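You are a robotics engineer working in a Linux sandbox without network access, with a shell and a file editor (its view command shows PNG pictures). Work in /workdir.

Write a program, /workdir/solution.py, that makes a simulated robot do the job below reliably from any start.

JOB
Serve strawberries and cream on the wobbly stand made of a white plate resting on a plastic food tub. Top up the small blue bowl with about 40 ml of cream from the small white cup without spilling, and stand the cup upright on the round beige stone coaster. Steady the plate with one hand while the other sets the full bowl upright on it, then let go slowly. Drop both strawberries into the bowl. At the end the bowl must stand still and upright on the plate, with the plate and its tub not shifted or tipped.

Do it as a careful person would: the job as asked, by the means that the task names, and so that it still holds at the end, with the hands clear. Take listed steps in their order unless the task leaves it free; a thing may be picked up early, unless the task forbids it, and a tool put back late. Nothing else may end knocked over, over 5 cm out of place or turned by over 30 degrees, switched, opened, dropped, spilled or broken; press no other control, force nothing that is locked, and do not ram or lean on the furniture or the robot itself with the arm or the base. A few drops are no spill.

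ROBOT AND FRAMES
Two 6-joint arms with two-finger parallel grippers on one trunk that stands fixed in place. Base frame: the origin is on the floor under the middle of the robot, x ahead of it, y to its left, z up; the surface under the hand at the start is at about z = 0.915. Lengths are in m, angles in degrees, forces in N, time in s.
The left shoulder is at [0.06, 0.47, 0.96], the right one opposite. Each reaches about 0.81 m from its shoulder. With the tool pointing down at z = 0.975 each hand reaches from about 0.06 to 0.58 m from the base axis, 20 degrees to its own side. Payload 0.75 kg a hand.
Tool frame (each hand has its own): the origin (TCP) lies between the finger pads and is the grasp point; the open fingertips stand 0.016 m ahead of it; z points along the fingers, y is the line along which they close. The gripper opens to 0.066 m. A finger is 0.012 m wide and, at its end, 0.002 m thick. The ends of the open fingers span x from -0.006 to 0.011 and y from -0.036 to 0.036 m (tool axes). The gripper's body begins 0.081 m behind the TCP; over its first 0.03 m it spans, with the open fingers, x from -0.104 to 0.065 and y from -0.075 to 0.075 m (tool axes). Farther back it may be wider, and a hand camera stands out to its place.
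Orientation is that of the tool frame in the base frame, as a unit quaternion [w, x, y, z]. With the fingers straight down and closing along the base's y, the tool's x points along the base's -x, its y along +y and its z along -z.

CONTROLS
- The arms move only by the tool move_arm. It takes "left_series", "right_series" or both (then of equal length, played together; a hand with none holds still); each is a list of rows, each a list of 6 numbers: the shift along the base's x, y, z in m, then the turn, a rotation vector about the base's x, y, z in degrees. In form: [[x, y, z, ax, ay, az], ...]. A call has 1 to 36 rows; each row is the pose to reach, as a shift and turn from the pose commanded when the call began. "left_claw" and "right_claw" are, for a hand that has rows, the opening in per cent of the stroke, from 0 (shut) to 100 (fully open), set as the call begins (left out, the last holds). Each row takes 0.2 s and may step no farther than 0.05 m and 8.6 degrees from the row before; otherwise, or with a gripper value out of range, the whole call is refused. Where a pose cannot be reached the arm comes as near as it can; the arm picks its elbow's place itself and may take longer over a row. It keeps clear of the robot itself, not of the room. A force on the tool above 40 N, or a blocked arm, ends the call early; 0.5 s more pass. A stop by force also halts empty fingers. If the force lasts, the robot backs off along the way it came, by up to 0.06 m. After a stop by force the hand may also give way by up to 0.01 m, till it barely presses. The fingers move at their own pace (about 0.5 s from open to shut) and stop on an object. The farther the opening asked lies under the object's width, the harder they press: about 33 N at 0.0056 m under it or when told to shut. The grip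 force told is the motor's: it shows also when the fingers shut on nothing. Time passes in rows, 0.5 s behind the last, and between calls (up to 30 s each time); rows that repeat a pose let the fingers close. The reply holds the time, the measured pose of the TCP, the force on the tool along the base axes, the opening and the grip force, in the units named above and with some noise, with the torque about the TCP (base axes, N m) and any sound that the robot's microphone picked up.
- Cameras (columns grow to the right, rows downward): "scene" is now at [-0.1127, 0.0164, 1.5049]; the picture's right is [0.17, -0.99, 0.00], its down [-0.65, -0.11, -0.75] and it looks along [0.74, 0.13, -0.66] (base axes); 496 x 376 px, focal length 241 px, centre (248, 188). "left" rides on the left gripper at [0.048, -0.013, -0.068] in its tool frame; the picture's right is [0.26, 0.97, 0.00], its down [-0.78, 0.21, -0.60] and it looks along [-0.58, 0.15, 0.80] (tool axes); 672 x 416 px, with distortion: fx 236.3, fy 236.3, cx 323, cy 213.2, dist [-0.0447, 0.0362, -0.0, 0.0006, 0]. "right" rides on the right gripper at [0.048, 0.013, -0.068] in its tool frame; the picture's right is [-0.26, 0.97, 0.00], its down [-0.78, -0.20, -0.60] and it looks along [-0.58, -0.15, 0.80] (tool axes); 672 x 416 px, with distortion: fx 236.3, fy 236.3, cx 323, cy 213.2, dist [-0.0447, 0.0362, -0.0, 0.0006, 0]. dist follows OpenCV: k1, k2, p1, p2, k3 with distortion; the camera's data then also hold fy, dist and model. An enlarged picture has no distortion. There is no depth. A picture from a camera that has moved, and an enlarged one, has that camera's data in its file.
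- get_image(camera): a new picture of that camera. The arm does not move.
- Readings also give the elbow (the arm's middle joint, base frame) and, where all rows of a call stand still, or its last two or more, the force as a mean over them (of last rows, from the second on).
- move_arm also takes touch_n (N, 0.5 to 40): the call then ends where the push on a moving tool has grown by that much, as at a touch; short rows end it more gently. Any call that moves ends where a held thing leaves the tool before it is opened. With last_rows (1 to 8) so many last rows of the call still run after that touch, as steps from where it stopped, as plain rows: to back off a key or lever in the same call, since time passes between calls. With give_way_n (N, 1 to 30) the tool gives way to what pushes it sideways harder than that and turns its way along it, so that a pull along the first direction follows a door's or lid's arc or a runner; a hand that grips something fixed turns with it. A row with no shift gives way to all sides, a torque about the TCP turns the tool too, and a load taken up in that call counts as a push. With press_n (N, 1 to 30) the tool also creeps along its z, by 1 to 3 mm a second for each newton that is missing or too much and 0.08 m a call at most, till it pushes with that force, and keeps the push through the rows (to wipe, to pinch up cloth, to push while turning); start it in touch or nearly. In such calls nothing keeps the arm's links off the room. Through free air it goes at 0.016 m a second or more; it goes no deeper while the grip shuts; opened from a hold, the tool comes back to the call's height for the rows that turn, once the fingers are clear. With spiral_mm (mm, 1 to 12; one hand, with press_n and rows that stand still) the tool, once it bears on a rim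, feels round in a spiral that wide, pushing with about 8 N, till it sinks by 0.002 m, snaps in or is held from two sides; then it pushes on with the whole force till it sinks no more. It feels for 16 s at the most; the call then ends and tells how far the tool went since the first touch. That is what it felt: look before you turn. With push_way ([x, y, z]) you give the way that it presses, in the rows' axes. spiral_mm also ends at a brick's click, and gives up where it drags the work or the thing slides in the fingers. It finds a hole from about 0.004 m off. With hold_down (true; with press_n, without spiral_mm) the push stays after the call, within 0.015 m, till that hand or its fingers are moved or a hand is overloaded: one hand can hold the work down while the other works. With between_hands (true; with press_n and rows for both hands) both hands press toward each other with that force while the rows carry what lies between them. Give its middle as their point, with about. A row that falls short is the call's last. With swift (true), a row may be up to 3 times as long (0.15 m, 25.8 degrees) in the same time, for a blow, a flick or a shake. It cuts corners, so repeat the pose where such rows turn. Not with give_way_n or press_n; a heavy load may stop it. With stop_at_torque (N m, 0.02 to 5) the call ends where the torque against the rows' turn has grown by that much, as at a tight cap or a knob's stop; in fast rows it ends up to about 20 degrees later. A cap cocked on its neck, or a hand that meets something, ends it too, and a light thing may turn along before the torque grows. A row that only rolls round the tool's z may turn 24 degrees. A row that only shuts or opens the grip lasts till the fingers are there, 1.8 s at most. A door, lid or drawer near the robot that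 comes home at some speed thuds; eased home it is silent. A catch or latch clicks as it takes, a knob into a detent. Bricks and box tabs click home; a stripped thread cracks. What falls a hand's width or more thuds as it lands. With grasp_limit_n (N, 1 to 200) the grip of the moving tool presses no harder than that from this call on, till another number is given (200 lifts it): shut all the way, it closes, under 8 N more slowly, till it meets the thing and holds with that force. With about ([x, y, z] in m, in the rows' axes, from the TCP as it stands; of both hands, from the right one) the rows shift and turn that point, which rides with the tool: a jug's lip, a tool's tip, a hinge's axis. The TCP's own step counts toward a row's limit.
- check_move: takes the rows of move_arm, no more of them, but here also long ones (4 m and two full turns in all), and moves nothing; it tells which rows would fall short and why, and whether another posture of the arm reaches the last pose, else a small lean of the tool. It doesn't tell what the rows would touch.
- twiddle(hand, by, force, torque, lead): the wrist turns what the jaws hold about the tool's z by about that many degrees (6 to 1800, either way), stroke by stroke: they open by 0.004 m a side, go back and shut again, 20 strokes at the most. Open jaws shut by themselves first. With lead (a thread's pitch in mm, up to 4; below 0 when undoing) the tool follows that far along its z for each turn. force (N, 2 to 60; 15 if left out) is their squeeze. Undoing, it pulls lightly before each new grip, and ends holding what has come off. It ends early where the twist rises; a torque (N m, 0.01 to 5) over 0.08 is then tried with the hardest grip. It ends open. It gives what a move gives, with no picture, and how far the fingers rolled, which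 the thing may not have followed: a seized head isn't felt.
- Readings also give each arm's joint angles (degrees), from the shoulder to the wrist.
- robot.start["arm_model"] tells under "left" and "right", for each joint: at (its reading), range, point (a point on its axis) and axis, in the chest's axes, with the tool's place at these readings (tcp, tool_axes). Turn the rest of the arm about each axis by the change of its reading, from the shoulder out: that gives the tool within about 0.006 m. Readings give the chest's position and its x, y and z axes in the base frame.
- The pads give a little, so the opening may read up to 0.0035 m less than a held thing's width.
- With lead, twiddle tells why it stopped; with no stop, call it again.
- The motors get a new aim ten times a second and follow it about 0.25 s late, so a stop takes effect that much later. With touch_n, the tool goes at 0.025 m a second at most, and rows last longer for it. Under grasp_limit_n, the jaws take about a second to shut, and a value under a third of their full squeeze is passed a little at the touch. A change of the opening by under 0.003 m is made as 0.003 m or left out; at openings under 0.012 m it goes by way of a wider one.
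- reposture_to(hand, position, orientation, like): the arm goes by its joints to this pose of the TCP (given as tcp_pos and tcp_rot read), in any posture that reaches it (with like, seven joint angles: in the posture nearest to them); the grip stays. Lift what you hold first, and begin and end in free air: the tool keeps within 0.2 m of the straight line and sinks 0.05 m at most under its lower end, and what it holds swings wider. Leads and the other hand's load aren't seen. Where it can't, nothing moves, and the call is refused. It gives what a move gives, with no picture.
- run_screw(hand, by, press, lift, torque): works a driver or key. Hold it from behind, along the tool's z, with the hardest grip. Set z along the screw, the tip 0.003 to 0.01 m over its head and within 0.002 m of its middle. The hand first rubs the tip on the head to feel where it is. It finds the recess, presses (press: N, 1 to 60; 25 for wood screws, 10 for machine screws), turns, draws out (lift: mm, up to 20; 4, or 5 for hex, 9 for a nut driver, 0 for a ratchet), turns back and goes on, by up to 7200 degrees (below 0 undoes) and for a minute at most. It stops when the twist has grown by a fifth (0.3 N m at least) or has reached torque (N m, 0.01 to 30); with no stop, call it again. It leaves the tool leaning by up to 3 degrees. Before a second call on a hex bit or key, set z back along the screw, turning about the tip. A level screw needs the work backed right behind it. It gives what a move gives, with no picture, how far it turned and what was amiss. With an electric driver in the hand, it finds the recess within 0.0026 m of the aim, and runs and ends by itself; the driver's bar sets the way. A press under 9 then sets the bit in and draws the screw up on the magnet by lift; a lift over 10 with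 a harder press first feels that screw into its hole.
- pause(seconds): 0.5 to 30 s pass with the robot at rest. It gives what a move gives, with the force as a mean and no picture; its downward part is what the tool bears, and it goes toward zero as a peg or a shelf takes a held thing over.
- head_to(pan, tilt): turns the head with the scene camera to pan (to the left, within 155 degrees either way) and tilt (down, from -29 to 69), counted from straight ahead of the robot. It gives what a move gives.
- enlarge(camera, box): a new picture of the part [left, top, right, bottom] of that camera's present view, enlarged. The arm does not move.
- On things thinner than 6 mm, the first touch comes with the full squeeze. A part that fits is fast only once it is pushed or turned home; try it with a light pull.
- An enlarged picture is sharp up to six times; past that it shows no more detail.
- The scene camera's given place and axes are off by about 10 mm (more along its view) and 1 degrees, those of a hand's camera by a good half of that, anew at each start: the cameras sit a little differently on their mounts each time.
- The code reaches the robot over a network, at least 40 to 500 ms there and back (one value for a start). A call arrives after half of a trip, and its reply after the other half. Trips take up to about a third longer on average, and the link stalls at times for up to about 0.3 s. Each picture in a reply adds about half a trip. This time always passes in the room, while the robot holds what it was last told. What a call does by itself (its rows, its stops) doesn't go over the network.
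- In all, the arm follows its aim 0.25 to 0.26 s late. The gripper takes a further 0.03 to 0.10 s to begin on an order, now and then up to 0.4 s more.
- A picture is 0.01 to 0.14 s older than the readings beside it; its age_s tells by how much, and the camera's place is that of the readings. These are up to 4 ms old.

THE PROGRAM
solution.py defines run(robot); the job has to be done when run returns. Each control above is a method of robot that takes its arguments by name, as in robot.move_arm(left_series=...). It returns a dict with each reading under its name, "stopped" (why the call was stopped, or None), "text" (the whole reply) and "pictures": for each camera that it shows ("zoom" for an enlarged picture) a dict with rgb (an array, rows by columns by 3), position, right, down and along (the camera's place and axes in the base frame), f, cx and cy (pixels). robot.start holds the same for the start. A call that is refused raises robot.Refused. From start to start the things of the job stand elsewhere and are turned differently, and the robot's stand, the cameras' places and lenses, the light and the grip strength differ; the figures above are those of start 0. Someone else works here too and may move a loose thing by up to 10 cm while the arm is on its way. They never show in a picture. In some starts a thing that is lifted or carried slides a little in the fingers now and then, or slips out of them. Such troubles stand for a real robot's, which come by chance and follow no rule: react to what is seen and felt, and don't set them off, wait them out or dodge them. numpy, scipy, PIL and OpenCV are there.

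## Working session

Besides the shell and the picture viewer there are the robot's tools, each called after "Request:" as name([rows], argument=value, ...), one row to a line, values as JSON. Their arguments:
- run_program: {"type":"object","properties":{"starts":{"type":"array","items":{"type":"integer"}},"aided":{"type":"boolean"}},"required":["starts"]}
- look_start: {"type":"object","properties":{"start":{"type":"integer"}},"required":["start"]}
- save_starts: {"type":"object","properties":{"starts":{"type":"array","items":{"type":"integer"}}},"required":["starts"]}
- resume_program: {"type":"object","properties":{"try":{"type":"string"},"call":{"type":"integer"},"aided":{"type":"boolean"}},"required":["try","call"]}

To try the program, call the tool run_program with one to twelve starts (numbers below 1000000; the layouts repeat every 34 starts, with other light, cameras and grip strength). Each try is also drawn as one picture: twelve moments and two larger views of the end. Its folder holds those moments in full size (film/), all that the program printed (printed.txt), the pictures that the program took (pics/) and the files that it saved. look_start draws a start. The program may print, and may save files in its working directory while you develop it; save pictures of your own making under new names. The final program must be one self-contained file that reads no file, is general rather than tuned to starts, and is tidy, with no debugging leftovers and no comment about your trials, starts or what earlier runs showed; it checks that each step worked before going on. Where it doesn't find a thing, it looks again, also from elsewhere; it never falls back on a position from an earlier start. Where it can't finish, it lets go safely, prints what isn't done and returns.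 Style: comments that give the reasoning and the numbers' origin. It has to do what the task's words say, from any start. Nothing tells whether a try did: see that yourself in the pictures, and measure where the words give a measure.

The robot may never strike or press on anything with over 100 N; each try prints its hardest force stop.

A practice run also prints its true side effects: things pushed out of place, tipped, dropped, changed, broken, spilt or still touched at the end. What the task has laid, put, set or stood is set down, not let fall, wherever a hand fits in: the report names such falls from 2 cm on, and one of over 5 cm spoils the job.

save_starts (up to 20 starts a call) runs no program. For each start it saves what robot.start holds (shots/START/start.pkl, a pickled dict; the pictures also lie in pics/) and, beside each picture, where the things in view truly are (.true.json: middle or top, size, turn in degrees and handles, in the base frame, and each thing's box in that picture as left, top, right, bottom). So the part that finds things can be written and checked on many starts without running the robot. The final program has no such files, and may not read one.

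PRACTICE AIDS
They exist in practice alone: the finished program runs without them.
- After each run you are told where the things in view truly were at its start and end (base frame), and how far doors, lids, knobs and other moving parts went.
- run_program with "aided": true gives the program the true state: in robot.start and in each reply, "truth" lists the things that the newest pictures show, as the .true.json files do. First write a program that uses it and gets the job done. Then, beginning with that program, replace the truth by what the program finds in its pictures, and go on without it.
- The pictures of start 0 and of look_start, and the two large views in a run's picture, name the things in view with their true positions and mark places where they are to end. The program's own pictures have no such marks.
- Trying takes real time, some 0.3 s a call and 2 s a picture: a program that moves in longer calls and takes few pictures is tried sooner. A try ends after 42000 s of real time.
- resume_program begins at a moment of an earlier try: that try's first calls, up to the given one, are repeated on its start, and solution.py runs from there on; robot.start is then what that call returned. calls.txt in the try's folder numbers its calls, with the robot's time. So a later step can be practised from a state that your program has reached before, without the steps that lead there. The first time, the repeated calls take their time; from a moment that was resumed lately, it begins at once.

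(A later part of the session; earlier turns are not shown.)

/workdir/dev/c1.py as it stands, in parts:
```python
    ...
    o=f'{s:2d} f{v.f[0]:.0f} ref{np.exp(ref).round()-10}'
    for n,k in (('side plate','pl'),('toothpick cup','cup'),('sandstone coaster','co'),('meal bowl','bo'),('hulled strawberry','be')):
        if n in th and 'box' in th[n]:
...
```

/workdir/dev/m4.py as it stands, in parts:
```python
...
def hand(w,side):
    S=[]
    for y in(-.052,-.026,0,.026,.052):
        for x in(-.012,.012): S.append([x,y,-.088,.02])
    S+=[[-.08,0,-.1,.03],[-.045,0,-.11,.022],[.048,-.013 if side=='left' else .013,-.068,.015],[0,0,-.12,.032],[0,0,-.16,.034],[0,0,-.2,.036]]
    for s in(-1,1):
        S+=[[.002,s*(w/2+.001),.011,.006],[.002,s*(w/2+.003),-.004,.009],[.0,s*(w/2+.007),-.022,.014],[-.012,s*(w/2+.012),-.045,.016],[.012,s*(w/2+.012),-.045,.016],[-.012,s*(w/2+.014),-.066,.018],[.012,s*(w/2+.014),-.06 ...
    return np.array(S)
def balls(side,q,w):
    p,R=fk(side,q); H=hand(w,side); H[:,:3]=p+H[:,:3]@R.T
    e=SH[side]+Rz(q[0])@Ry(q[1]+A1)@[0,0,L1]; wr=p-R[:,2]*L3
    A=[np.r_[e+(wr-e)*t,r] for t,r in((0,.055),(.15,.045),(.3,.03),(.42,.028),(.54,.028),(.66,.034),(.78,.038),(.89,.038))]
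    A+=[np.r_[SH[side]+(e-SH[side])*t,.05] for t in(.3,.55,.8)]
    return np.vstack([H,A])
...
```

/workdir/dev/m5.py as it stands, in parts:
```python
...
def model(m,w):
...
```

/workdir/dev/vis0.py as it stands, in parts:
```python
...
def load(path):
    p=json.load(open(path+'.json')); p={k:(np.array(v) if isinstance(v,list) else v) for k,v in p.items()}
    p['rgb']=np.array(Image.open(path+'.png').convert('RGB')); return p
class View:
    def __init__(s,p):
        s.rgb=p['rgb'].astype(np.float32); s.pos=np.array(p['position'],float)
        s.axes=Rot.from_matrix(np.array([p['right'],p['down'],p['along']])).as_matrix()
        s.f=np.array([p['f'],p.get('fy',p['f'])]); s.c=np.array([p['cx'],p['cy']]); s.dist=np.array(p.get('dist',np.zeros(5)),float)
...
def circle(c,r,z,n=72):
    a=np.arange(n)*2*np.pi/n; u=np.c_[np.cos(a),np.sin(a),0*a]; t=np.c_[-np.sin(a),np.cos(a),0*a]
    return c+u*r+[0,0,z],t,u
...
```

View /workdir/pics/a.png

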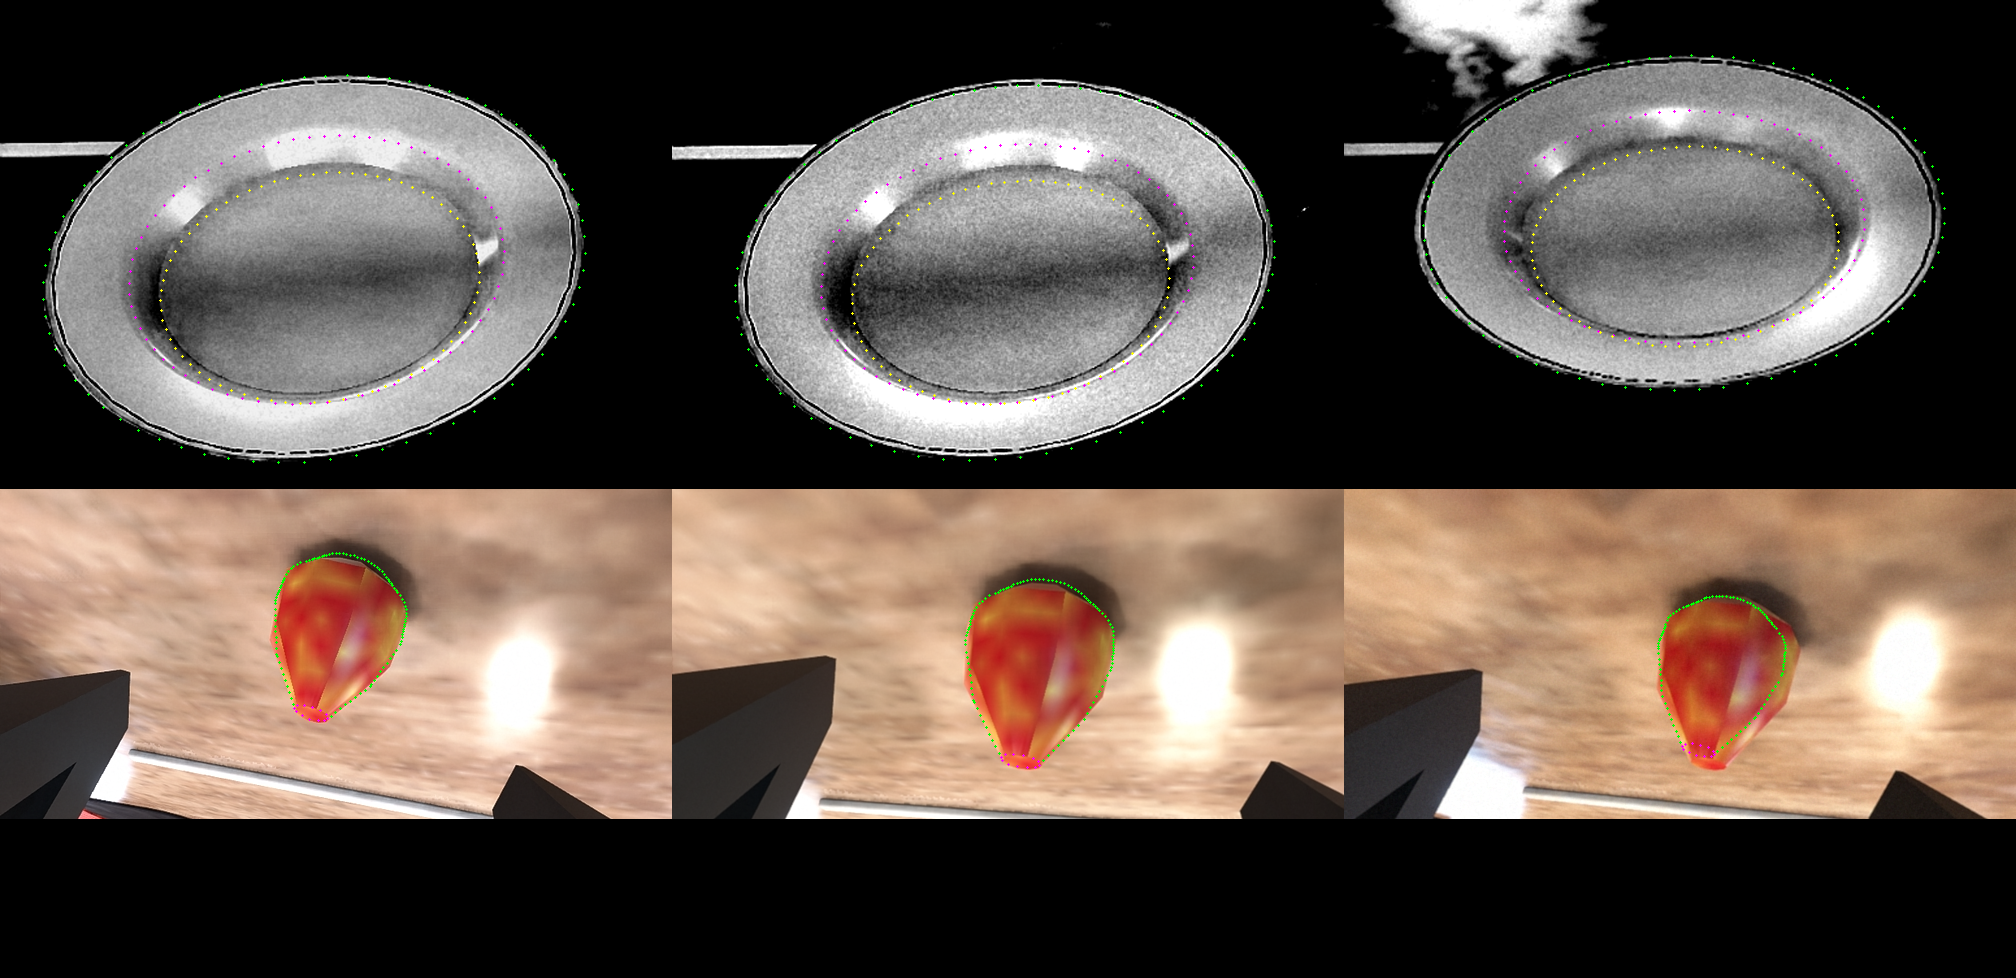

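```bash
cd /workdir/dev
cat > p1_geom.py <<'E'
"""Serve strawberries and cream on a plate that rests on a food tub.

The head camera maps the counter. A planner with a ball model of the arms picks
grasps and paths that clear what was seen, above all the television beside the
cup. The hands lie some millimetres and degrees from where they are read, so
every approach is steered by fitting the thing's outline in the hand's camera.
The cream is measured by how far its level rises in the bowl.

Lengths are in metres; angles are in radians unless a name says otherwise.
"""
import copy

import cv2
import numpy as np
from scipy import ndimage
from scipy.spatial.transform import Rotation

X, Y, Z = 0, 1, 2
UP = np.array([0.0, 0.0, 1.0])
rad = np.radians
COUNTER = 0.915  # height of the work surface, from the job's description


class Trouble(Exception):
    """A step did not work out; the message says what was seen or felt."""


# ---------------------------------------------------------------- geometry

def turn(axis, angle):
    """Rotation matrices about a base axis, for any array of angles."""
    angle = np.asarray(angle, float)
    i, j = (axis + 1) % 3, (axis + 2) % 3
    m = np.zeros(angle.shape + (3, 3))
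    m[..., axis, axis] = 1
    m[..., i, i] = m[..., j, j] = np.cos(angle)
    m[..., j, i] = np.sin(angle)
    m[..., i, j] = -np.sin(angle)
    return m


def spin(vector):
    return Rotation.from_rotvec(vector).as_matrix()


def spin_between(start, end):
    """Rotation vector, in base axes, that takes one orientation to another."""
    return Rotation.from_matrix(end @ start.T).as_rotvec()


def apply(rot, vector):
    return (rot @ np.asarray(vector, float)[..., None])[..., 0]


def flip(rot):
    return np.swapaxes(rot, -1, -2)


def heading(azimuth):
    return turn(Z, azimuth)[..., X]


def bearing(vector):
    return np.arctan2(vector[..., Y], vector[..., X])


def apart(a, b):
    """Distance as seen from above."""
    return np.linalg.norm((a - b)[..., :2], axis=-1)


def aim(azimuth, pitch, roll=0.0):
    """Tool orientation: fingers toward the azimuth, pitched below level."""
    return turn(Z, azimuth) @ turn(Y, np.pi / 2 + pitch) @ turn(Z, roll)


def eased(count):
    """Fractions of a move that starts and ends gently, so cream won't slosh."""
    return (1 - np.cos(np.pi * np.arange(1, count + 1) / count)) / 2


# -------------------------------------------------------------- kinematics

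# Link lengths as in robot.start["arm_model"]. The joints here are waist,
# shoulder, elbow, forearm roll, wrist bend and wrist roll, none mirrored.
SHOULDER = {"left": np.array([0.06, 0.47, 0.96]), "right": np.array([0.06, -0.47, 0.96])}
UPPER_ARM, FOREARM, HAND = 0.3058, 0.300, 0.1997
KINK = rad(11.23)  # the elbow sits this far ahead of the upper arm's line
# Inside the joint ranges; the elbow is also kept from straight and the wrist
# from unbent, where small moves of the tool need large moves of the joints.
Q_LOW = rad([-110, -95, 20, -165, 10, -160])
Q_HIGH = rad([110, 70, 170, 165, 129, 160])
STROKE = 0.066
TIP = 0.016  # the fingertips stand this far ahead of the TCP


def forward(side, q):
    """Elbow, TCP and tool orientation for any array of joint angles."""
    q = np.moveaxis(np.asarray(q), -1, 0)
    waist = turn(Z, q[0])
    elbow = SHOULDER[side] + UPPER_ARM * (waist @ turn(Y, q[1] + KINK))[..., Z]
    forearm = waist @ turn(Y, q[1] + q[2])
    rot = forearm @ turn(Z, q[3]) @ turn(Y, q[4]) @ turn(Z, q[5])
    return elbow, elbow + FOREARM * forearm[..., Z] + HAND * rot[..., Z], rot


def inverse(side, tcp, rot):
    """Joint angles, elbow up; a pose out of reach gets a straight elbow."""
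    wrist = tcp - HAND * rot[..., Z] - SHOULDER[side]
    square = np.sum(wrist ** 2, -1)
    bend = np.arccos(np.clip((square - UPPER_ARM ** 2 - FOREARM ** 2) / (2 * UPPER_ARM * FOREARM), -1, 1))
    lean = (np.arctan2(apart(wrist, 0), wrist[..., Z])
            - np.arctan2(FOREARM * np.sin(bend), UPPER_ARM + FOREARM * np.cos(bend)))
    m = flip(turn(Z, bearing(wrist)) @ turn(Y, lean + bend)) @ rot
    return np.stack([bearing(wrist), lean - KINK, bend + KINK, bearing(m[..., Z]),
                     np.arccos(np.clip(m[..., Z, Z], -1, 1)), np.arctan2(m[..., Z, Y], -m[..., Z, X])], -1)


def hand_balls(side, opening):
    """Balls (x, y, z, radius) in the tool frame that cover the hand.

    Sizes follow the robot's description and pictures of the gripper. The
    first TIP_BALLS are the finger ends, which go close to things on purpose.
    """
    finger = [(0.003, 0.001, 0.011, 0.006), (0.003, 0.003, -0.004, 0.009), (0.001, 0.007, -0.022, 0.014),
              (-0.012, 0.012, -0.045, 0.016), (0.012, 0.012, -0.045, 0.016),
              (-0.014, 0.014, -0.066, 0.018), (0.014, 0.014, -0.066, 0.018)]
    fingers = [(x, sign * (opening / 2 + y), z, r) for x, y, z, r in finger for sign in (-1, 1)]
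    rail = [(x, y, -0.088, 0.021) for x in (-0.012, 0.012) for y in np.linspace(-0.054, 0.054, 5)]
    cameras = [(0.048, -0.013 if side == "left" else 0.013, -0.068, 0.016),
               (-0.08, 0, -0.1, 0.031), (-0.045, 0, -0.11, 0.022)]
    wrist = [(0, 0, -0.12, 0.032), (0, 0, -0.16, 0.035), (0, 0, -0.2, 0.038)]
    return np.array(fingers + rail + cameras + wrist)


TIP_BALLS = 6
# Fraction of the way along the link, and radius.
FOREARM_BALLS = np.array([(0, 0.06), (0.15, 0.045), (0.3, 0.03), (0.42, 0.028), (0.54, 0.028),
                          (0.66, 0.036), (0.78, 0.04), (0.89, 0.04)])
UPPER_ARM_BALLS = np.array([(0.3, 0.05), (0.55, 0.05), (0.8, 0.05)])


def arm_balls(side, q, hand):
    """Centres and radii, in the base frame, of the hand's and links' balls."""
    elbow, tcp, rot = forward(side, q)
    elbow, wrist = elbow[..., None, :], (tcp - HAND * rot[..., Z])[..., None, :]
    centres = np.concatenate([tcp[..., None, :] + hand[:, :3] @ flip(rot),
                              elbow + (wrist - elbow) * FOREARM_BALLS[:, :1],
                              SHOULDER[side] + (elbow - SHOULDER[side]) * UPPER_ARM_BALLS[:, :1]], -2)
    return centres, np.concatenate([hand[:, 3], FOREARM_BALLS[:, 1], UPPER_ARM_BALLS[:, 1]])


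# ---------------------------------------------------------------- planning
# An obstacle is a function that gives, for balls, the gap to it as a multiple
# of the margin wanted there: 1 is just enough "room", 0 is touching.

def block(origin, yaw, low, high, margin):
    middle, half = np.add(low, high) / 2, np.subtract(high, low) / 2

    def room(centres, radii):
        out = np.abs((centres - origin) @ turn(Z, yaw) - middle) - half
        return (np.linalg.norm(np.maximum(out, 0), axis=-1) + np.minimum(out.max(-1), 0) - radii) / margin
    return room


def post(foot, radius, height, margin):
    def room(centres, radii):
        side = apart(centres, foot) - radius
        above = np.abs(centres[..., Z] - foot[Z] - height / 2) - height / 2
        inside = np.minimum(np.maximum(side, above), 0)
        return (np.hypot(np.maximum(side, 0), np.maximum(above, 0)) + inside - radii) / margin
    return room


def ball_cluster(others, other_radii, margin):
    def room(centres, radii):
        square = np.sum(centres ** 2, -1)[..., None] - 2 * centres @ others.T + np.sum(others ** 2, -1)
        return ((np.sqrt(np.maximum(square, 0)) - other_radii).min(-1) - radii) / margin
    return room


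def counter_top(margin):
    return lambda centres, radii: (centres[..., Z] - radii - COUNTER) / margin


def sparing(obstacle, count=TIP_BALLS):
    """The same obstacle, but free to the hand's first balls."""
    return lambda centres, radii: obstacle(centres[..., count:, :], radii[count:])


def rooms(side, q, hand, obstacles):
    """Room to each obstacle and, last, to the joint limits (margin 8 degrees)."""
    centres, radii = arm_balls(side, q, hand)
    joints = np.minimum(q - Q_LOW, Q_HIGH - q).min(-1) / rad(8)
    return np.stack([obstacle(centres, radii).min(-1) for obstacle in obstacles] + [joints], -1)


def merit(room):
    """Zero where all margins are kept with half as much again to spare."""
    return -np.sum(np.maximum(1.5 - room, 0) ** 2 + 8 * np.maximum(0.9 - room, 0) ** 2, -1)


LEAST_ROOM = 0.4  # less than this is within the errors of map and arm


def plan(side, start, goal, spread, joints_of, hand, obstacles):
    """A smooth path from start to goal, as a function of the fraction done.

    The path is a cubic curve through whatever space joints_of maps to joint
    angles. Its two bulges are searched by the cross-entropy method.
    """
    def curve(bulges, t):
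        t = t[:, None]
        return (start + (goal - start) * t + 3 * t * (1 - t) ** 2 * bulges[..., :1, :]
                + 3 * t ** 2 * (1 - t) * bulges[..., 1:, :])

    random = np.random.default_rng(0)
    for widening in (1, 2, 3):
        mean, width = np.zeros((2, len(start))), np.tile(spread, (2, 1)) * widening
        best = mean
        for _ in range(9):
            tries = np.concatenate([best[None], random.normal(mean, width, (24 * widening + 16,) + mean.shape)])
            q = joints_of(curve(tries, np.linspace(0, 1, 24)))
            steps = np.diff(q, axis=1)
            cost = (np.sum(steps ** 2 * [2, 2, 2, 0.5, 0.5, 0.3], axis=(1, 2))
                    - merit(rooms(side, q, hand, obstacles)).mean(1))
            elite = tries[np.argsort(cost)[:8]]
            best, mean, width = elite[0], elite.mean(0), 0.35 * width + 0.7 * elite.std(0)
        q = joints_of(curve(best, np.linspace(0, 1, 80)))
        room = rooms(side, q, hand, obstacles)
        # A path can't have more room than its own ends have.
        needed = np.minimum(LEAST_ROOM, np.minimum(room[0], room[-1]) - 0.15)
        if np.all(room >= needed) and np.abs(np.diff(q, axis=0)).max() < rad(12):
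            return lambda t: joints_of(curve(best, t))
    raise Trouble(f"no free way for the {side} arm")
E
cat > p2_vision.py <<'E'


# ------------------------------------------------------------------ vision

# Colour measures, as weights on the logarithms of red, green and blue. Their
# steps across an edge do not depend on exposure or colour cast.
LIGHT = (0.33, 0.34, 0.33)
DARK = (-0.2, -0.2, -0.2)
WHITE = (0, 0, 1)
COOL = (-1, 0, 1)
TEAL = (-1, 0.5, 0.5)
RED = (0.6, -0.3, -0.3)
BEIGE = (-0.6, 2.4, -1.4)


class View:
    """An undistorted picture and the place of its camera."""

    def __init__(self, picture):
        self.rgb = picture["rgb"]
        self.logs = np.log(cv2.GaussianBlur(self.rgb.astype(np.float32), (0, 0), 0.8) + 12)
        self.eye = np.array(picture["position"], float)
        self.axes = Rotation.from_matrix([picture[k] for k in ("right", "down", "along")]).as_matrix()
        self.focal = picture["f"]
        self.centre = np.array([picture["cx"], picture["cy"]]) - 0.5
        self.size = np.array(self.rgb.shape[1::-1])
        self.covered = np.zeros(self.rgb.shape[:2], np.uint8)  # where the robot is in the way
        self.measures = {}

    def placed(self, eye, axes):
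        view = copy.copy(self)
        view.eye, view.axes = eye, axes
        return view

    def moved(self, change, pivot):
        """The camera shifted by change[:3] and turned by change[3:] about the pivot."""
        rot = spin(change[3:])
        return self.placed(pivot + change[:3] + rot @ (self.eye - pivot), self.axes @ rot.T)

    def depth(self, points):
        return (points - self.eye) @ self.axes[Z]

    def project(self, points):
        local = (points - self.eye) @ self.axes.T
        return local[..., :2] / np.maximum(local[..., 2:], 1e-3) * self.focal + self.centre

    def measure(self, weights):
        if weights not in self.measures:
            self.measures[weights] = self.logs @ np.float32(weights)
        return self.measures[weights]

    def shows(self, pixels):
        inside = np.all((pixels > 2) & (pixels < self.size - 3), -1)
        return inside & (sample(self.covered, pixels, order=0) == 0)

    def cover(self, points, border):
        """Mark the hull of these points as hidden."""
        hull = cv2.convexHull(np.clip(self.project(points), -2e4, 2e4).astype(np.int32))
        cv2.fillConvexPoly(self.covered, hull, 1)
        cv2.polylines(self.covered, [hull], True, 1, max(1, int(2 * border)))

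    def cover_balls(self, centres, radii):
        depths = self.depth(centres)
        for pixel, depth, radius in zip(self.project(centres), depths, radii):
            if depth > 0.1:
                cv2.circle(self.covered, tuple(int(v) for v in pixel), int(radius * self.focal / depth), 1, -1)


def sample(image, pixels, order=1):
    return ndimage.map_coordinates(image, [pixels[..., 1], pixels[..., 0]], order=order, mode="nearest")


# An edge is (colour measure, points, tangents, outward directions); the
# measure is higher on its inner side. A model is a function that gives the
# edges which show from an eye's place.

def segment(colour, start, end, outward, count):
    start, end = np.array(start, float), np.array(end, float)
    return (colour, np.linspace(start, end, count), np.tile(end - start, (count, 1)), np.tile(outward, (count, 1)))


def arc(colour, radius, height, angles, inward=False):
    out = heading(angles)
    return colour, out * radius + UP * height, heading(angles + np.pi / 2), -out if inward else out


class Round:
    """An upright round thing, given by (radius, height) pairs from its foot up."""

    def __init__(self, name, profile, colour, rim=None):
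        self.name, self.profile, self.colour = name, np.array(profile), colour
        self.rim = rim  # inner radius of a rim that shows as a light ring
        self.radius = self.profile[:, 0].max()
        self.top_radius, self.height = profile[-1]
        self.size = np.hypot(self.radius, self.height / 2)

    def edges(self, eye, spacing=None):
        """The outline: it runs where faces toward the eye meet faces away from it."""
        count = int(2 * np.pi * self.radius / spacing) if spacing else 96
        angles = bearing(eye) + 2 * np.pi * np.arange(count) / count
        facing = np.full(count, eye[Z] < 0)
        edges = []
        for (r0, z0), (r1, z1) in zip(self.profile[:-1], self.profile[1:]):
            flare = (r1 - r0) / (z1 - z0)
            limit = (r0 + flare * (eye[Z] - z0)) / max(apart(eye, 0), 1e-6)
            below, facing = facing, np.cos(angles - bearing(eye)) > limit
            if abs(limit) < 1:
                steps = max(1, int((z1 - z0) * count / (2 * np.pi * self.radius)))
                ends = [np.array([r0, 0, z0]) + np.array([r1 - r0, 0, z1 - z0]) * f
                        for f in (0.45 / steps, 1 - 0.5 / steps)]
                for rot in turn(Z, bearing(eye) + np.array([-1, 1]) * np.arccos(limit)):
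                    edges.append(segment(self.colour, rot @ ends[0], rot @ ends[1], rot @ [1, 0, -flare], steps))
            edges.append(self.crease(r0, z0, angles[facing != below], eye))
        from_above = eye[Z] > self.height
        if self.rim and eye[Z] > self.height + 0.15 * apart(eye, 0):
            edges.append(arc(LIGHT, self.top_radius, self.height, angles))
            edges.append(arc(LIGHT, self.rim, self.height, angles, inward=True))
        else:
            edges.append(self.crease(self.top_radius, self.height, angles[facing != from_above], eye))
        return edges

    def crease(self, radius, height, angles, eye):
        colour, points, tangents, _ = arc(self.colour, radius, height, angles)
        return colour, points, tangents, points - UP * self.height / 2

    def at(self, foot):
        return lambda eye: [(c, p + foot, t, o) for c, p, t, o in self.edges(eye - foot)]


# The things' shapes, measured by fitting these outlines to close pictures.
CUP = Round("cup", [(0.022, 0), (0.030, 0.020), (0.028, 0.050)], COOL, rim=0.0248)
BOWL = Round("bowl", [(0.0357, 0), (0.0437, 0.060)], TEAL)
COASTER = Round("coaster", [(0.049, 0.006), (0.049, 0.007)], BEIGE)
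PLATE = Round("plate", [(0.092, 0.0165), (0.092, 0.0195)], WHITE)
BERRY = Round("strawberry", [(0.009, 0), (0.0155, 0.008), (0.016, 0.015), (0.0125, 0.025), (0.004, 0.036)], RED)
TUB_HEIGHT = 0.063  # with its lid; the plate's foot is this far above the counter
TUB_RADIUS = 0.082  # to the lid's corners
PLATE_FLOOR = 0.0065  # above the plate's foot
FLANGE_SLOPE = rad(11)
BOWL_FLARE = np.arctan2(BOWL.top_radius - BOWL.profile[0, 0], BOWL.height)
BOWL_WALL = 0.002


def television_edges(corner):
    """Left and lower edge of the screen; corner is on the counter below them."""
    return lambda eye: [
        segment(DARK, corner + [0.012, 0, 0.07], corner + [0.012, 0, 0.2], [0, 1, 0], 25),
        segment(DARK, corner + [-0.012, -0.004, 0.04], corner + [-0.012, -0.2, 0.04], -UP, 25)]


def television_blocks(corner):
    """Screen, the bulge on its back and its left foot, measured in pictures."""
    return [block(corner, 0, [-0.014, -0.58, 0.04], [0.014, 0.003, 0.362], 0.028),
            block(corner, 0, [-0.047, -0.50, 0.055], [0, -0.08, 0.228], 0.028),
            block(corner, 0, [-0.097, -0.04, 0], [0.097, -0.008, 0.016], 0.015),
            block(corner, 0, [-0.055, -0.05, 0], [0.055, -0.02, 0.045], 0.015)]


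def finger_corners(sign, opening):
    """Corners of a finger's end, and the directions of its long edges."""
    y = sign * opening / 2
    return (np.array([0.0083, y, TIP]), np.array([-0.0014, y, TIP]),
            np.array([0.214, sign * 0.42, -1]), np.array([-0.34, sign * 0.09, -1]))


def finger_edges(opening):
    edges = []
    for sign in (-1, 1):
        near, far, outer, inner = finger_corners(sign, opening)
        back = near + [0, sign * 0.002, 0]
        edges += [segment(DARK, back + 0.002 * outer, back + 0.014 * outer, [1, 0.3 * sign, 0.5], 10),
                  segment(DARK, 0.85 * near + 0.15 * far, 0.15 * near + 0.85 * far, [0, -sign, 0], 8),
                  segment(DARK, far + 0.002 * inner, far + 0.014 * inner, [0, -sign, 0], 10)]
    return lambda eye: edges


def finger_hull(sign, opening):
    near, far, outer, inner = finger_corners(sign, opening)
    inner_face = [1, 0, 1]
    return np.array([near, far, near + [0, sign * 0.002, 0], near + 0.05 * outer, far + 0.07 * inner,
                     near + 0.05 * outer * inner_face, far + 0.07 * inner * inner_face])


def trace(view, model):
    """The model's points that show: colours, places, pixels and outward normals."""
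    edges = model(view.eye)
    colours = np.concatenate([np.tile(edge[0], (len(edge[1]), 1)) for edge in edges])
    points, tangents, outward = (np.concatenate([edge[k] for edge in edges]) for k in (1, 2, 3))
    pixels = view.project(points)
    along = view.project(points + 1e-4 * tangents) - pixels
    normals = along[:, ::-1] * [1, -1] / (np.linalg.norm(along, axis=1, keepdims=True) + 1e-12)
    normals *= np.sign(np.sum(normals * (view.project(points + 1e-4 * outward) - pixels), 1))[:, None]
    ahead = view.depth(points) > 0.02
    return colours[ahead], points[ahead], pixels[ahead], normals[ahead]


def colour_at(view, colours, pixels):
    """Each point's own colour measure; points run along the first axis."""
    values = np.zeros(pixels.shape[:-1])
    for colour in np.unique(colours, axis=0):
        rows = np.all(colours == colour, 1)
        values[rows] = sample(view.measure(tuple(colour)), pixels[rows])
    return values


def match_outline(view, colours, pixels, normals, reach, gap):
    """Where the outline, shifted up to reach and scaled a little, has most contrast."""
    steps = np.arange(-reach, reach + gap, gap)
    shifts = np.stack(np.meshgrid(steps, steps), -1).reshape(-1, 2)
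    shifts = shifts[np.linalg.norm(shifts, axis=1) <= reach + gap / 2]
    some = slice(None, None, 1 + len(pixels) // 110)
    middle = pixels.mean(0)
    best = (-np.inf, pixels)
    for scale in (1, 0.95, 1.05, 0.9, 1.1):
        scaled = middle + (pixels - middle) * scale
        spots, across = scaled[some, None] + shifts, gap * normals[some, None]
        contrast = colour_at(view, colours[some], spots - across) - colour_at(view, colours[some], spots + across)
        score = (np.clip(contrast, -0.1, 0.15) * view.shows(spots)).mean(0)
        if score.max() > best[0]:
            best = (score.max(), scaled + shifts[score.argmax()])
    return best[1]


def nearest_edges(view, colours, pixels, normals, reach):
    """Distance along each normal to a falling edge, and whether there is one."""
    offsets = np.arange(-np.ceil(reach) - 1.5, np.ceil(reach) + 1.6, 0.5)
    spots = pixels[:, None] + normals[:, None] * offsets[:, None]
    along = normals[:, None, ::-1] * [1, -1]
    profile = sum(colour_at(view, colours, spots + k * along) for k in (-1, 0, 1)) / 3
    fall = profile[:, :-4] - profile[:, 4:]
    before, here, after = fall[:, :-2], fall[:, 1:-1], fall[:, 2:]
    offsets = offsets[3:-3]
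    peaks = (here >= before) & (here > after) & (here > 0.015)
    # Strength counts, but a faint edge close by beats a strong one far off.
    score = peaks * np.sqrt(np.clip(here, 0, 0.3)) * np.exp(-0.8 * (offsets / reach) ** 2)
    pick = np.arange(len(pixels)), score.argmax(1)
    a, b, c = before[pick], here[pick], after[pick]
    distance = offsets[pick[1]] + 0.25 * (a - c) / np.minimum(a - 2 * b + c, -1e-9) * peaks[pick]
    return distance, peaks[pick] & view.shows(pixels + normals * distance[:, None])


class Fit:
    """Fits a camera's place to a model's edges: one step of a Kalman filter.

    view_of maps a parameter vector to a placed view; mean and cov are what was
    known of it before. The outline is first sought within `search` pixels.
    Afterwards `support` is the share of the `seen` points that lie on an edge.
    """

    def __init__(self, view_of, model, mean, cov, search):
        self.view_of, self.model, self.prior, self.prior_info = view_of, model, mean, np.linalg.inv(cov)
        self.mean, self.cov, self.support, self.seen = mean, cov, 0.0, 0.0
        view = view_of(mean)
        colours, points, pixels, normals = trace(view, model)
        if len(points) < 12:
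            return
        per_mm = 1e-3 * view.focal / np.median(view.depth(points))
        gap = max(1.5, 1.3 * per_mm, search / 22)
        self.noise = max(0.4, 0.25 * per_mm)  # pixels; the shapes are true to about 0.25 mm
        if search:
            targets = match_outline(view, colours, pixels, normals, search, gap)
            shown = view.shows(targets)
            self.solve(points[shown], targets[shown], normals[shown], 2 * gap)
        fine = max(1.5, 0.6 * per_mm)
        for reach in np.geomspace(2.2 * gap, fine, 6):
            view = view_of(self.mean)
            colours, points, pixels, normals = trace(view, model)
            distance, found = nearest_edges(view, colours, pixels, normals, reach)
            if found.sum() < 10:
                return
            self.solve(points[found], (pixels + normals * distance[:, None])[found], normals[found], reach / 3)
        shown = view.shows(pixels)
        self.seen = shown.mean()
        self.support = np.sum(found & shown & (np.abs(distance) < 0.7 * fine)) / max(shown.sum(), 1)

    def solve(self, points, targets, normals, tolerance):
        def misses(x):
            return np.sum((self.view_of(x).project(points) - targets) * normals, 1)

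        for _ in range(3):
            miss = misses(self.mean)
            slope = np.stack([(misses(self.mean + 1e-6 * e) - miss) / 1e-6 for e in np.eye(len(self.mean))], 1)
            # Neighbouring points err alike, so only every fourth counts as news.
            weight = 0.25 / self.noise ** 2 / (1 + (miss / tolerance) ** 2)
            self.cov = np.linalg.inv(self.prior_info + slope.T @ (slope * weight[:, None]))
            self.mean = self.mean - self.cov @ (self.prior_info @ (self.mean - self.prior) + slope.T @ (weight * miss))

    def holds(self, support, seen=0.35):
        return self.support >= support and self.seen >= seen


def spread(*sigmas):
    return np.diag(np.square(sigmas))


def fit_on_counter(view, model, search):
    """The fit of a thing that stands upright at a known height; it gives the shift in x and y."""
    return Fit(lambda x: view.placed(view.eye - [x[0], x[1], x[2]], view.axes), model,
               np.zeros(3), spread(0.03, 0.03, 0.0015), search)


def band(values, low, high, soft):
    return np.clip((values - low) / soft + 0.5, 0, 1) * np.clip((high - values) / soft + 0.5, 0, 1)


def counter_grid(height, step):
    """Places on the part of the counter that the arms can reach."""
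    x, y = np.meshgrid(np.arange(0.24, 0.86, step), np.arange(-0.66, 0.66, step), indexing="ij")
    return np.stack([x, y, np.full_like(x, height)], -1)


def likeness(view, thing):
    """How much each pixel looks like the thing, from 0 to 1.

    Colours are taken against the counter's own, which removes exposure and
    colour cast. The bands enclose what the things showed in varied light.
    """
    pixels = view.project(counter_grid(COUNTER, 0.02).reshape(-1, 3))
    logs = np.stack([sample(view.logs[..., k], pixels[view.shows(pixels)]) for k in range(3)], -1)
    logs = logs[logs.mean(1) > np.median(logs.mean(1)) - 0.3]
    red, green, blue = np.moveaxis(view.logs - np.median(logs, 0), -1, 0)
    light, warm, yellow = (red + green + blue) / 3, red - blue, green - (red + blue) / 2
    if thing is PLATE:
        return band(light, 0.08, 9, 0.1) * band(warm, -9, -0.16, 0.1)
    if thing is CUP:
        return band(light, -0.45, 9, 0.2) * band(warm, -0.5, -0.12, 0.08)
    if thing is BOWL:
        return band(light, -1.3, 0, 0.2) * band(warm, -9, -0.35, 0.15) * band(yellow, 0.04, 9, 0.04)
    if thing is COASTER:
        return band(light, -0.3, 9, 0.2) * band(warm, -0.12, 0.45, 0.08) * band(yellow, 0.028, 9, 0.03)
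    if thing is BERRY:
        return band(warm, 0.5, 9, 0.3) * band(light, -1.2, 9, 0.2)
    return band(light, -9, -1.1, 0.4)  # the television


def peaks(grid, score, least, separation, count):
    found = []
    score = score.copy()
    while len(found) < count and score.max() > least:
        found.append(grid.reshape(-1, 3)[score.argmax()])
        score[apart(grid, found[-1]) < separation] = -1
    return found


def candidates(view, thing, height):
    """Likely feet of the thing: its colour inside its outline, and not around it."""
    like = cv2.GaussianBlur(likeness(view, thing).astype(np.float32), (0, 0), 0.7)
    feet = counter_grid(height, 0.008)
    eye = view.eye - feet.mean((0, 1))
    edges = thing.edges(np.array([apart(eye, 0), 0, eye[Z]]), thing.radius / 4)
    outline = np.concatenate([edge[1] for edge in (edges[:-1] if thing.rim else edges)])
    middle = UP * thing.profile[:, 1].mean()
    to_eye = flip(turn(Z, bearing(view.eye - feet)))

    def share(scale):
        pixels = view.project(feet[..., None, :] + (middle + (outline - middle) * scale) @ to_eye)
        return (sample(like, pixels) * view.shows(pixels)).mean(-1)

    border = 0.008 / thing.radius
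    score = (share(1 - min(border, 0.35)) + share(0.6)) / 2 - share(1 + 1.4 * border)
    return peaks(feet, score, 0.15, 0.035, 4)


def television_corner(view):
    """The screen's lower left corner: dark right of and above it, light around it."""
    like = likeness(view, None)
    corners = counter_grid(COUNTER, 0.006)
    score = 1.0
    for _, points, _, outward in television_edges(np.zeros(3))(view.eye):
        inner, outer = (sample(like, view.project(corners[..., None, :] + (points + k * outward)[::2]))
                        for k in (-0.012, 0.012))
        score = score * np.maximum(inner - outer, 0).mean(-1)
    found = peaks(corners, score, 0.2, 0.05, 1)
    return found[0] if found else None
E
cat > v1.py <<'E'
import os,pickle,json,glob,time
exec(open('p1_geom.py').read()+open('p2_vision.py').read())
import vis0
np.set_printoptions(precision=0,suppress=True,linewidth=200)
for s in sorted(int(x) for x in os.listdir('../shots')):
    st=pickle.load(open(f'../shots/{s}/start.pkl','rb')); v=View(st['pictures']['scene'])
    th={t['name']:np.array(t['centre']) for t in json.load(open(f'../shots/{s}/pics/000_scene.true.json'))['things']}
    P=th['side plate']; o=f'{s:2d}'; t=time.time()
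    for T,ps in ((PLATE,[P]),(BOWL,[th.get('meal bowl')]),(CUP,[th.get('toothpick cup')]),(COASTER,[P+[.16,-.13,0]]),(BERRY,[P+[-.01,.24,0],P+[-.04,.36,0]])):
        c=candidates(v,T,COUNTER+(TUB_HEIGHT if T is PLATE else 0))
        for p in ps:
            if p is None: continue
            d=[apart(x,p) for x in c]; o+=f' | {T.name[:3]} '+(f'#{np.argmin(d)}/{len(c)} {min(d)*1000:3.0f}' if c else 'none')
    c=television_corner(v); print(o,'| tv',None if c is None else (c-P-[0,-.309,0])[:2]*1000,f'{time.time()-t:.1f}s', 'Rin' if st['right_tcp_pos'][1]>-.4 else '')
E
python3 v1.py
```

```text
 0 | pla #0/4   3 | bow #0/4   8 | cup #0/4  11 | coa #0/4   4 | str #1/3  17 | str #0/3  12 | tv [ 4. 53.] 1.1s Rin
 2 | pla #0/4  16 | bow #0/4  12 | cup #0/4  13 | coa #0/4  21 | str #1/4  22 | str #0/4  22 | tv [-20.  -5.] 1.0s 
 3 | pla #0/4  14 | bow #0/4  11 | cup #0/4  10 | coa #0/4  22 | str #1/4  24 | str #0/4  25 | tv [-20.  11.] 1.0s 
 4 | pla #0/4  15 | bow #0/4   9 | cup #0/4  13 | coa #0/4   8 | str #1/4  13 | str #0/4  15 | tv [-6. 15.] 1.0s 
 5 | pla #0/4  10 | bow #0/4  21 | cup #2/4  12 | coa #1/4  24 | str #1/4  11 | str #0/4  10 | tv [12. -3.] 1.0s 
 6 | pla #0/4  24 | bow #0/4  16 | cup #0/4  20 | coa #2/4  25 | str #3/4  28 | str #2/4  23 | tv [-12.  19.] 1.0s Rin
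 7 | pla #2/4  12 | bow #0/4  17 | cup #0/4  17 | coa #1/4  27 | str #1/2  33 | str #0/2  40 | tv [-24.  27.] 1.0s Rin
 8 | pla #1/4  26 | bow #0/4  29 | cup #0/4  35 | coa #3/4   6 | str #1/4  27 | str #0/4  24 | tv [-8. 33.] 1.0s Rin
 9 | pla #0/4  14 | bow #1/4  20 | cup #2/4  18 | coa #0/4  26 | str #0/2  11 | str #1/2  10 | tv [-6. 15.] 1.0s Rin
10 | pla #0/4   6 | bow #0/3   6 | cup #0/4  18 | coa #0/4   7 | str #1/4   7 | str #0/4   6 | tv [-10.  13.] 1.0s 
11 | pla #1/4  15 | bow #0/4  25 | cup #0/4  44 | coa #0/4  38 | str #0/2  20 | str #1/2  18 | tv [ 12. -15.] 1.0s 
12 | pla #0/4  10 | bow #0/4   1 | cup #0/4  14 | coa #0/4  11 | str #1/4  17 | str #0/4  23 | tv [ 4. -7.] 1.1s 
13 | pla #0/4  21 | bow #0/4  34 | cup #3/4  26 | coa #0/4  31 | str #1/2  12 | str #0/2   3 | tv [18. 33.] 1.0s Rin
14 | pla #0/4  16 | bow #0/4  16 | cup #0/4  16 | coa #0/4  21 | str #1/4  20 | str #0/4  22 | tv [-20. -11.] 1.0s 
15 | pla #0/4  17 | bow #0/4  19 | cup #0/4   9 | coa #1/4  15 | str #1/4  21 | str #0/4  23 | tv [-14. -13.] 1.0s 
16 | pla #0/4  12 | bow #0/3  16 | cup #0/4  20 | coa #0/4  22 | str #0/4  10 | str #1/4  12 | tv [-8. 17.] 1.0s Rin
17 | pla #0/4   6 | bow #0/4  17 | cup #0/4  15 | coa #0/4  17 | str #0/4  22 | str #1/4  24 | tv [ -6. -15.] 1.0s 
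18 | pla #0/4  14 | bow #0/4  15 | cup #3/4   1 | coa #0/4  16 | str #3/4   8 | str #0/4   6 | tv [ 4. -3.] 1.0s Rin
19 | pla #0/4  18 | bow #0/4  18 | cup #0/4  20 | coa #0/4  22 | str #1/4  20 | str #0/4  14 | tv [-14.  23.] 1.0s 
22 | pla #0/4  26 | bow #0/4  22 | cup #0/4  41 | coa #1/4  24 | str #1/2  26 | str #0/2  28 | tv [ -6. -27.] 1.0s Rin
23 | pla #0/4  21 | bow #0/4  12 | cup #0/4  20 | coa #0/4  24 | str #1/4  24 | str #0/4  25 | tv [-14.  21.] 1.0s Rin
25 | pla #0/4  17 | bow #0/3   8 | cup #0/4  22 | coa #0/4  24 | str #1/4  17 | str #0/4  19 | tv [-14.  15.] 0.9s 
26 | pla #0/4  23 | bow #0/4  18 | cup #0/4  20 | coa #0/4  24 | str #1/4  29 | str #0/4  23 | tv [-22.  13.] 1.0s 
28 | pla #0/4  22 | bow #0/4  15 | cup #0/4  20 | coa #0/4  31 | str #2/4  28 | str #0/4  32 | tv [-24.  -3.] 1.0s 
29 | pla #0/4  18 | bow #0/4   6 | cup #0/4  10 | coa #3/4  15 | str #1/4  28 | str #0/4  34 | tv [-14.   5.] 1.0s 
30 | pla #2/4  22 | bow #0/4  35 | cup #0/4  40 | coa #0/4  44 | str #1/4  33 | str #0/4  27 | tv [-44.  -7.] 1.1s 
31 | pla #0/4  14 | bow #0/3  10 | cup #0/4  10 | coa #0/4  16 | str #1/4   8 | str #0/4  10 | tv [-20.  17.] 1.0s Rin
32 | pla #0/4  10 | bow #0/3   9 | cup #0/4  14 | coa #0/4  16 | str #1/4  16 | str #0/4  10 | tv [-14.  11.] 1.0s 
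33 | pla #0/4   4 | bow #0/4   3 | cup #0/4  17 | coa #0/4   3 | str #1/4   9 | str #0/4  11 | tv [-2. -5.] 1.0s Rin
34 | pla #0/4  21 | bow #0/4  14 | cup #0/4  18 | coa #0/4  27 | str #1/4  26 | str #0/4  28 | tv [-2. 11.] 1.0s Rin
35 | pla #0/4   8 | bow #0/3  16 | cup #0/4  21 | coa #0/4   7 | str #1/4   6 | str #0/4  14 | tv [-2. -1.] 1.0s 
```

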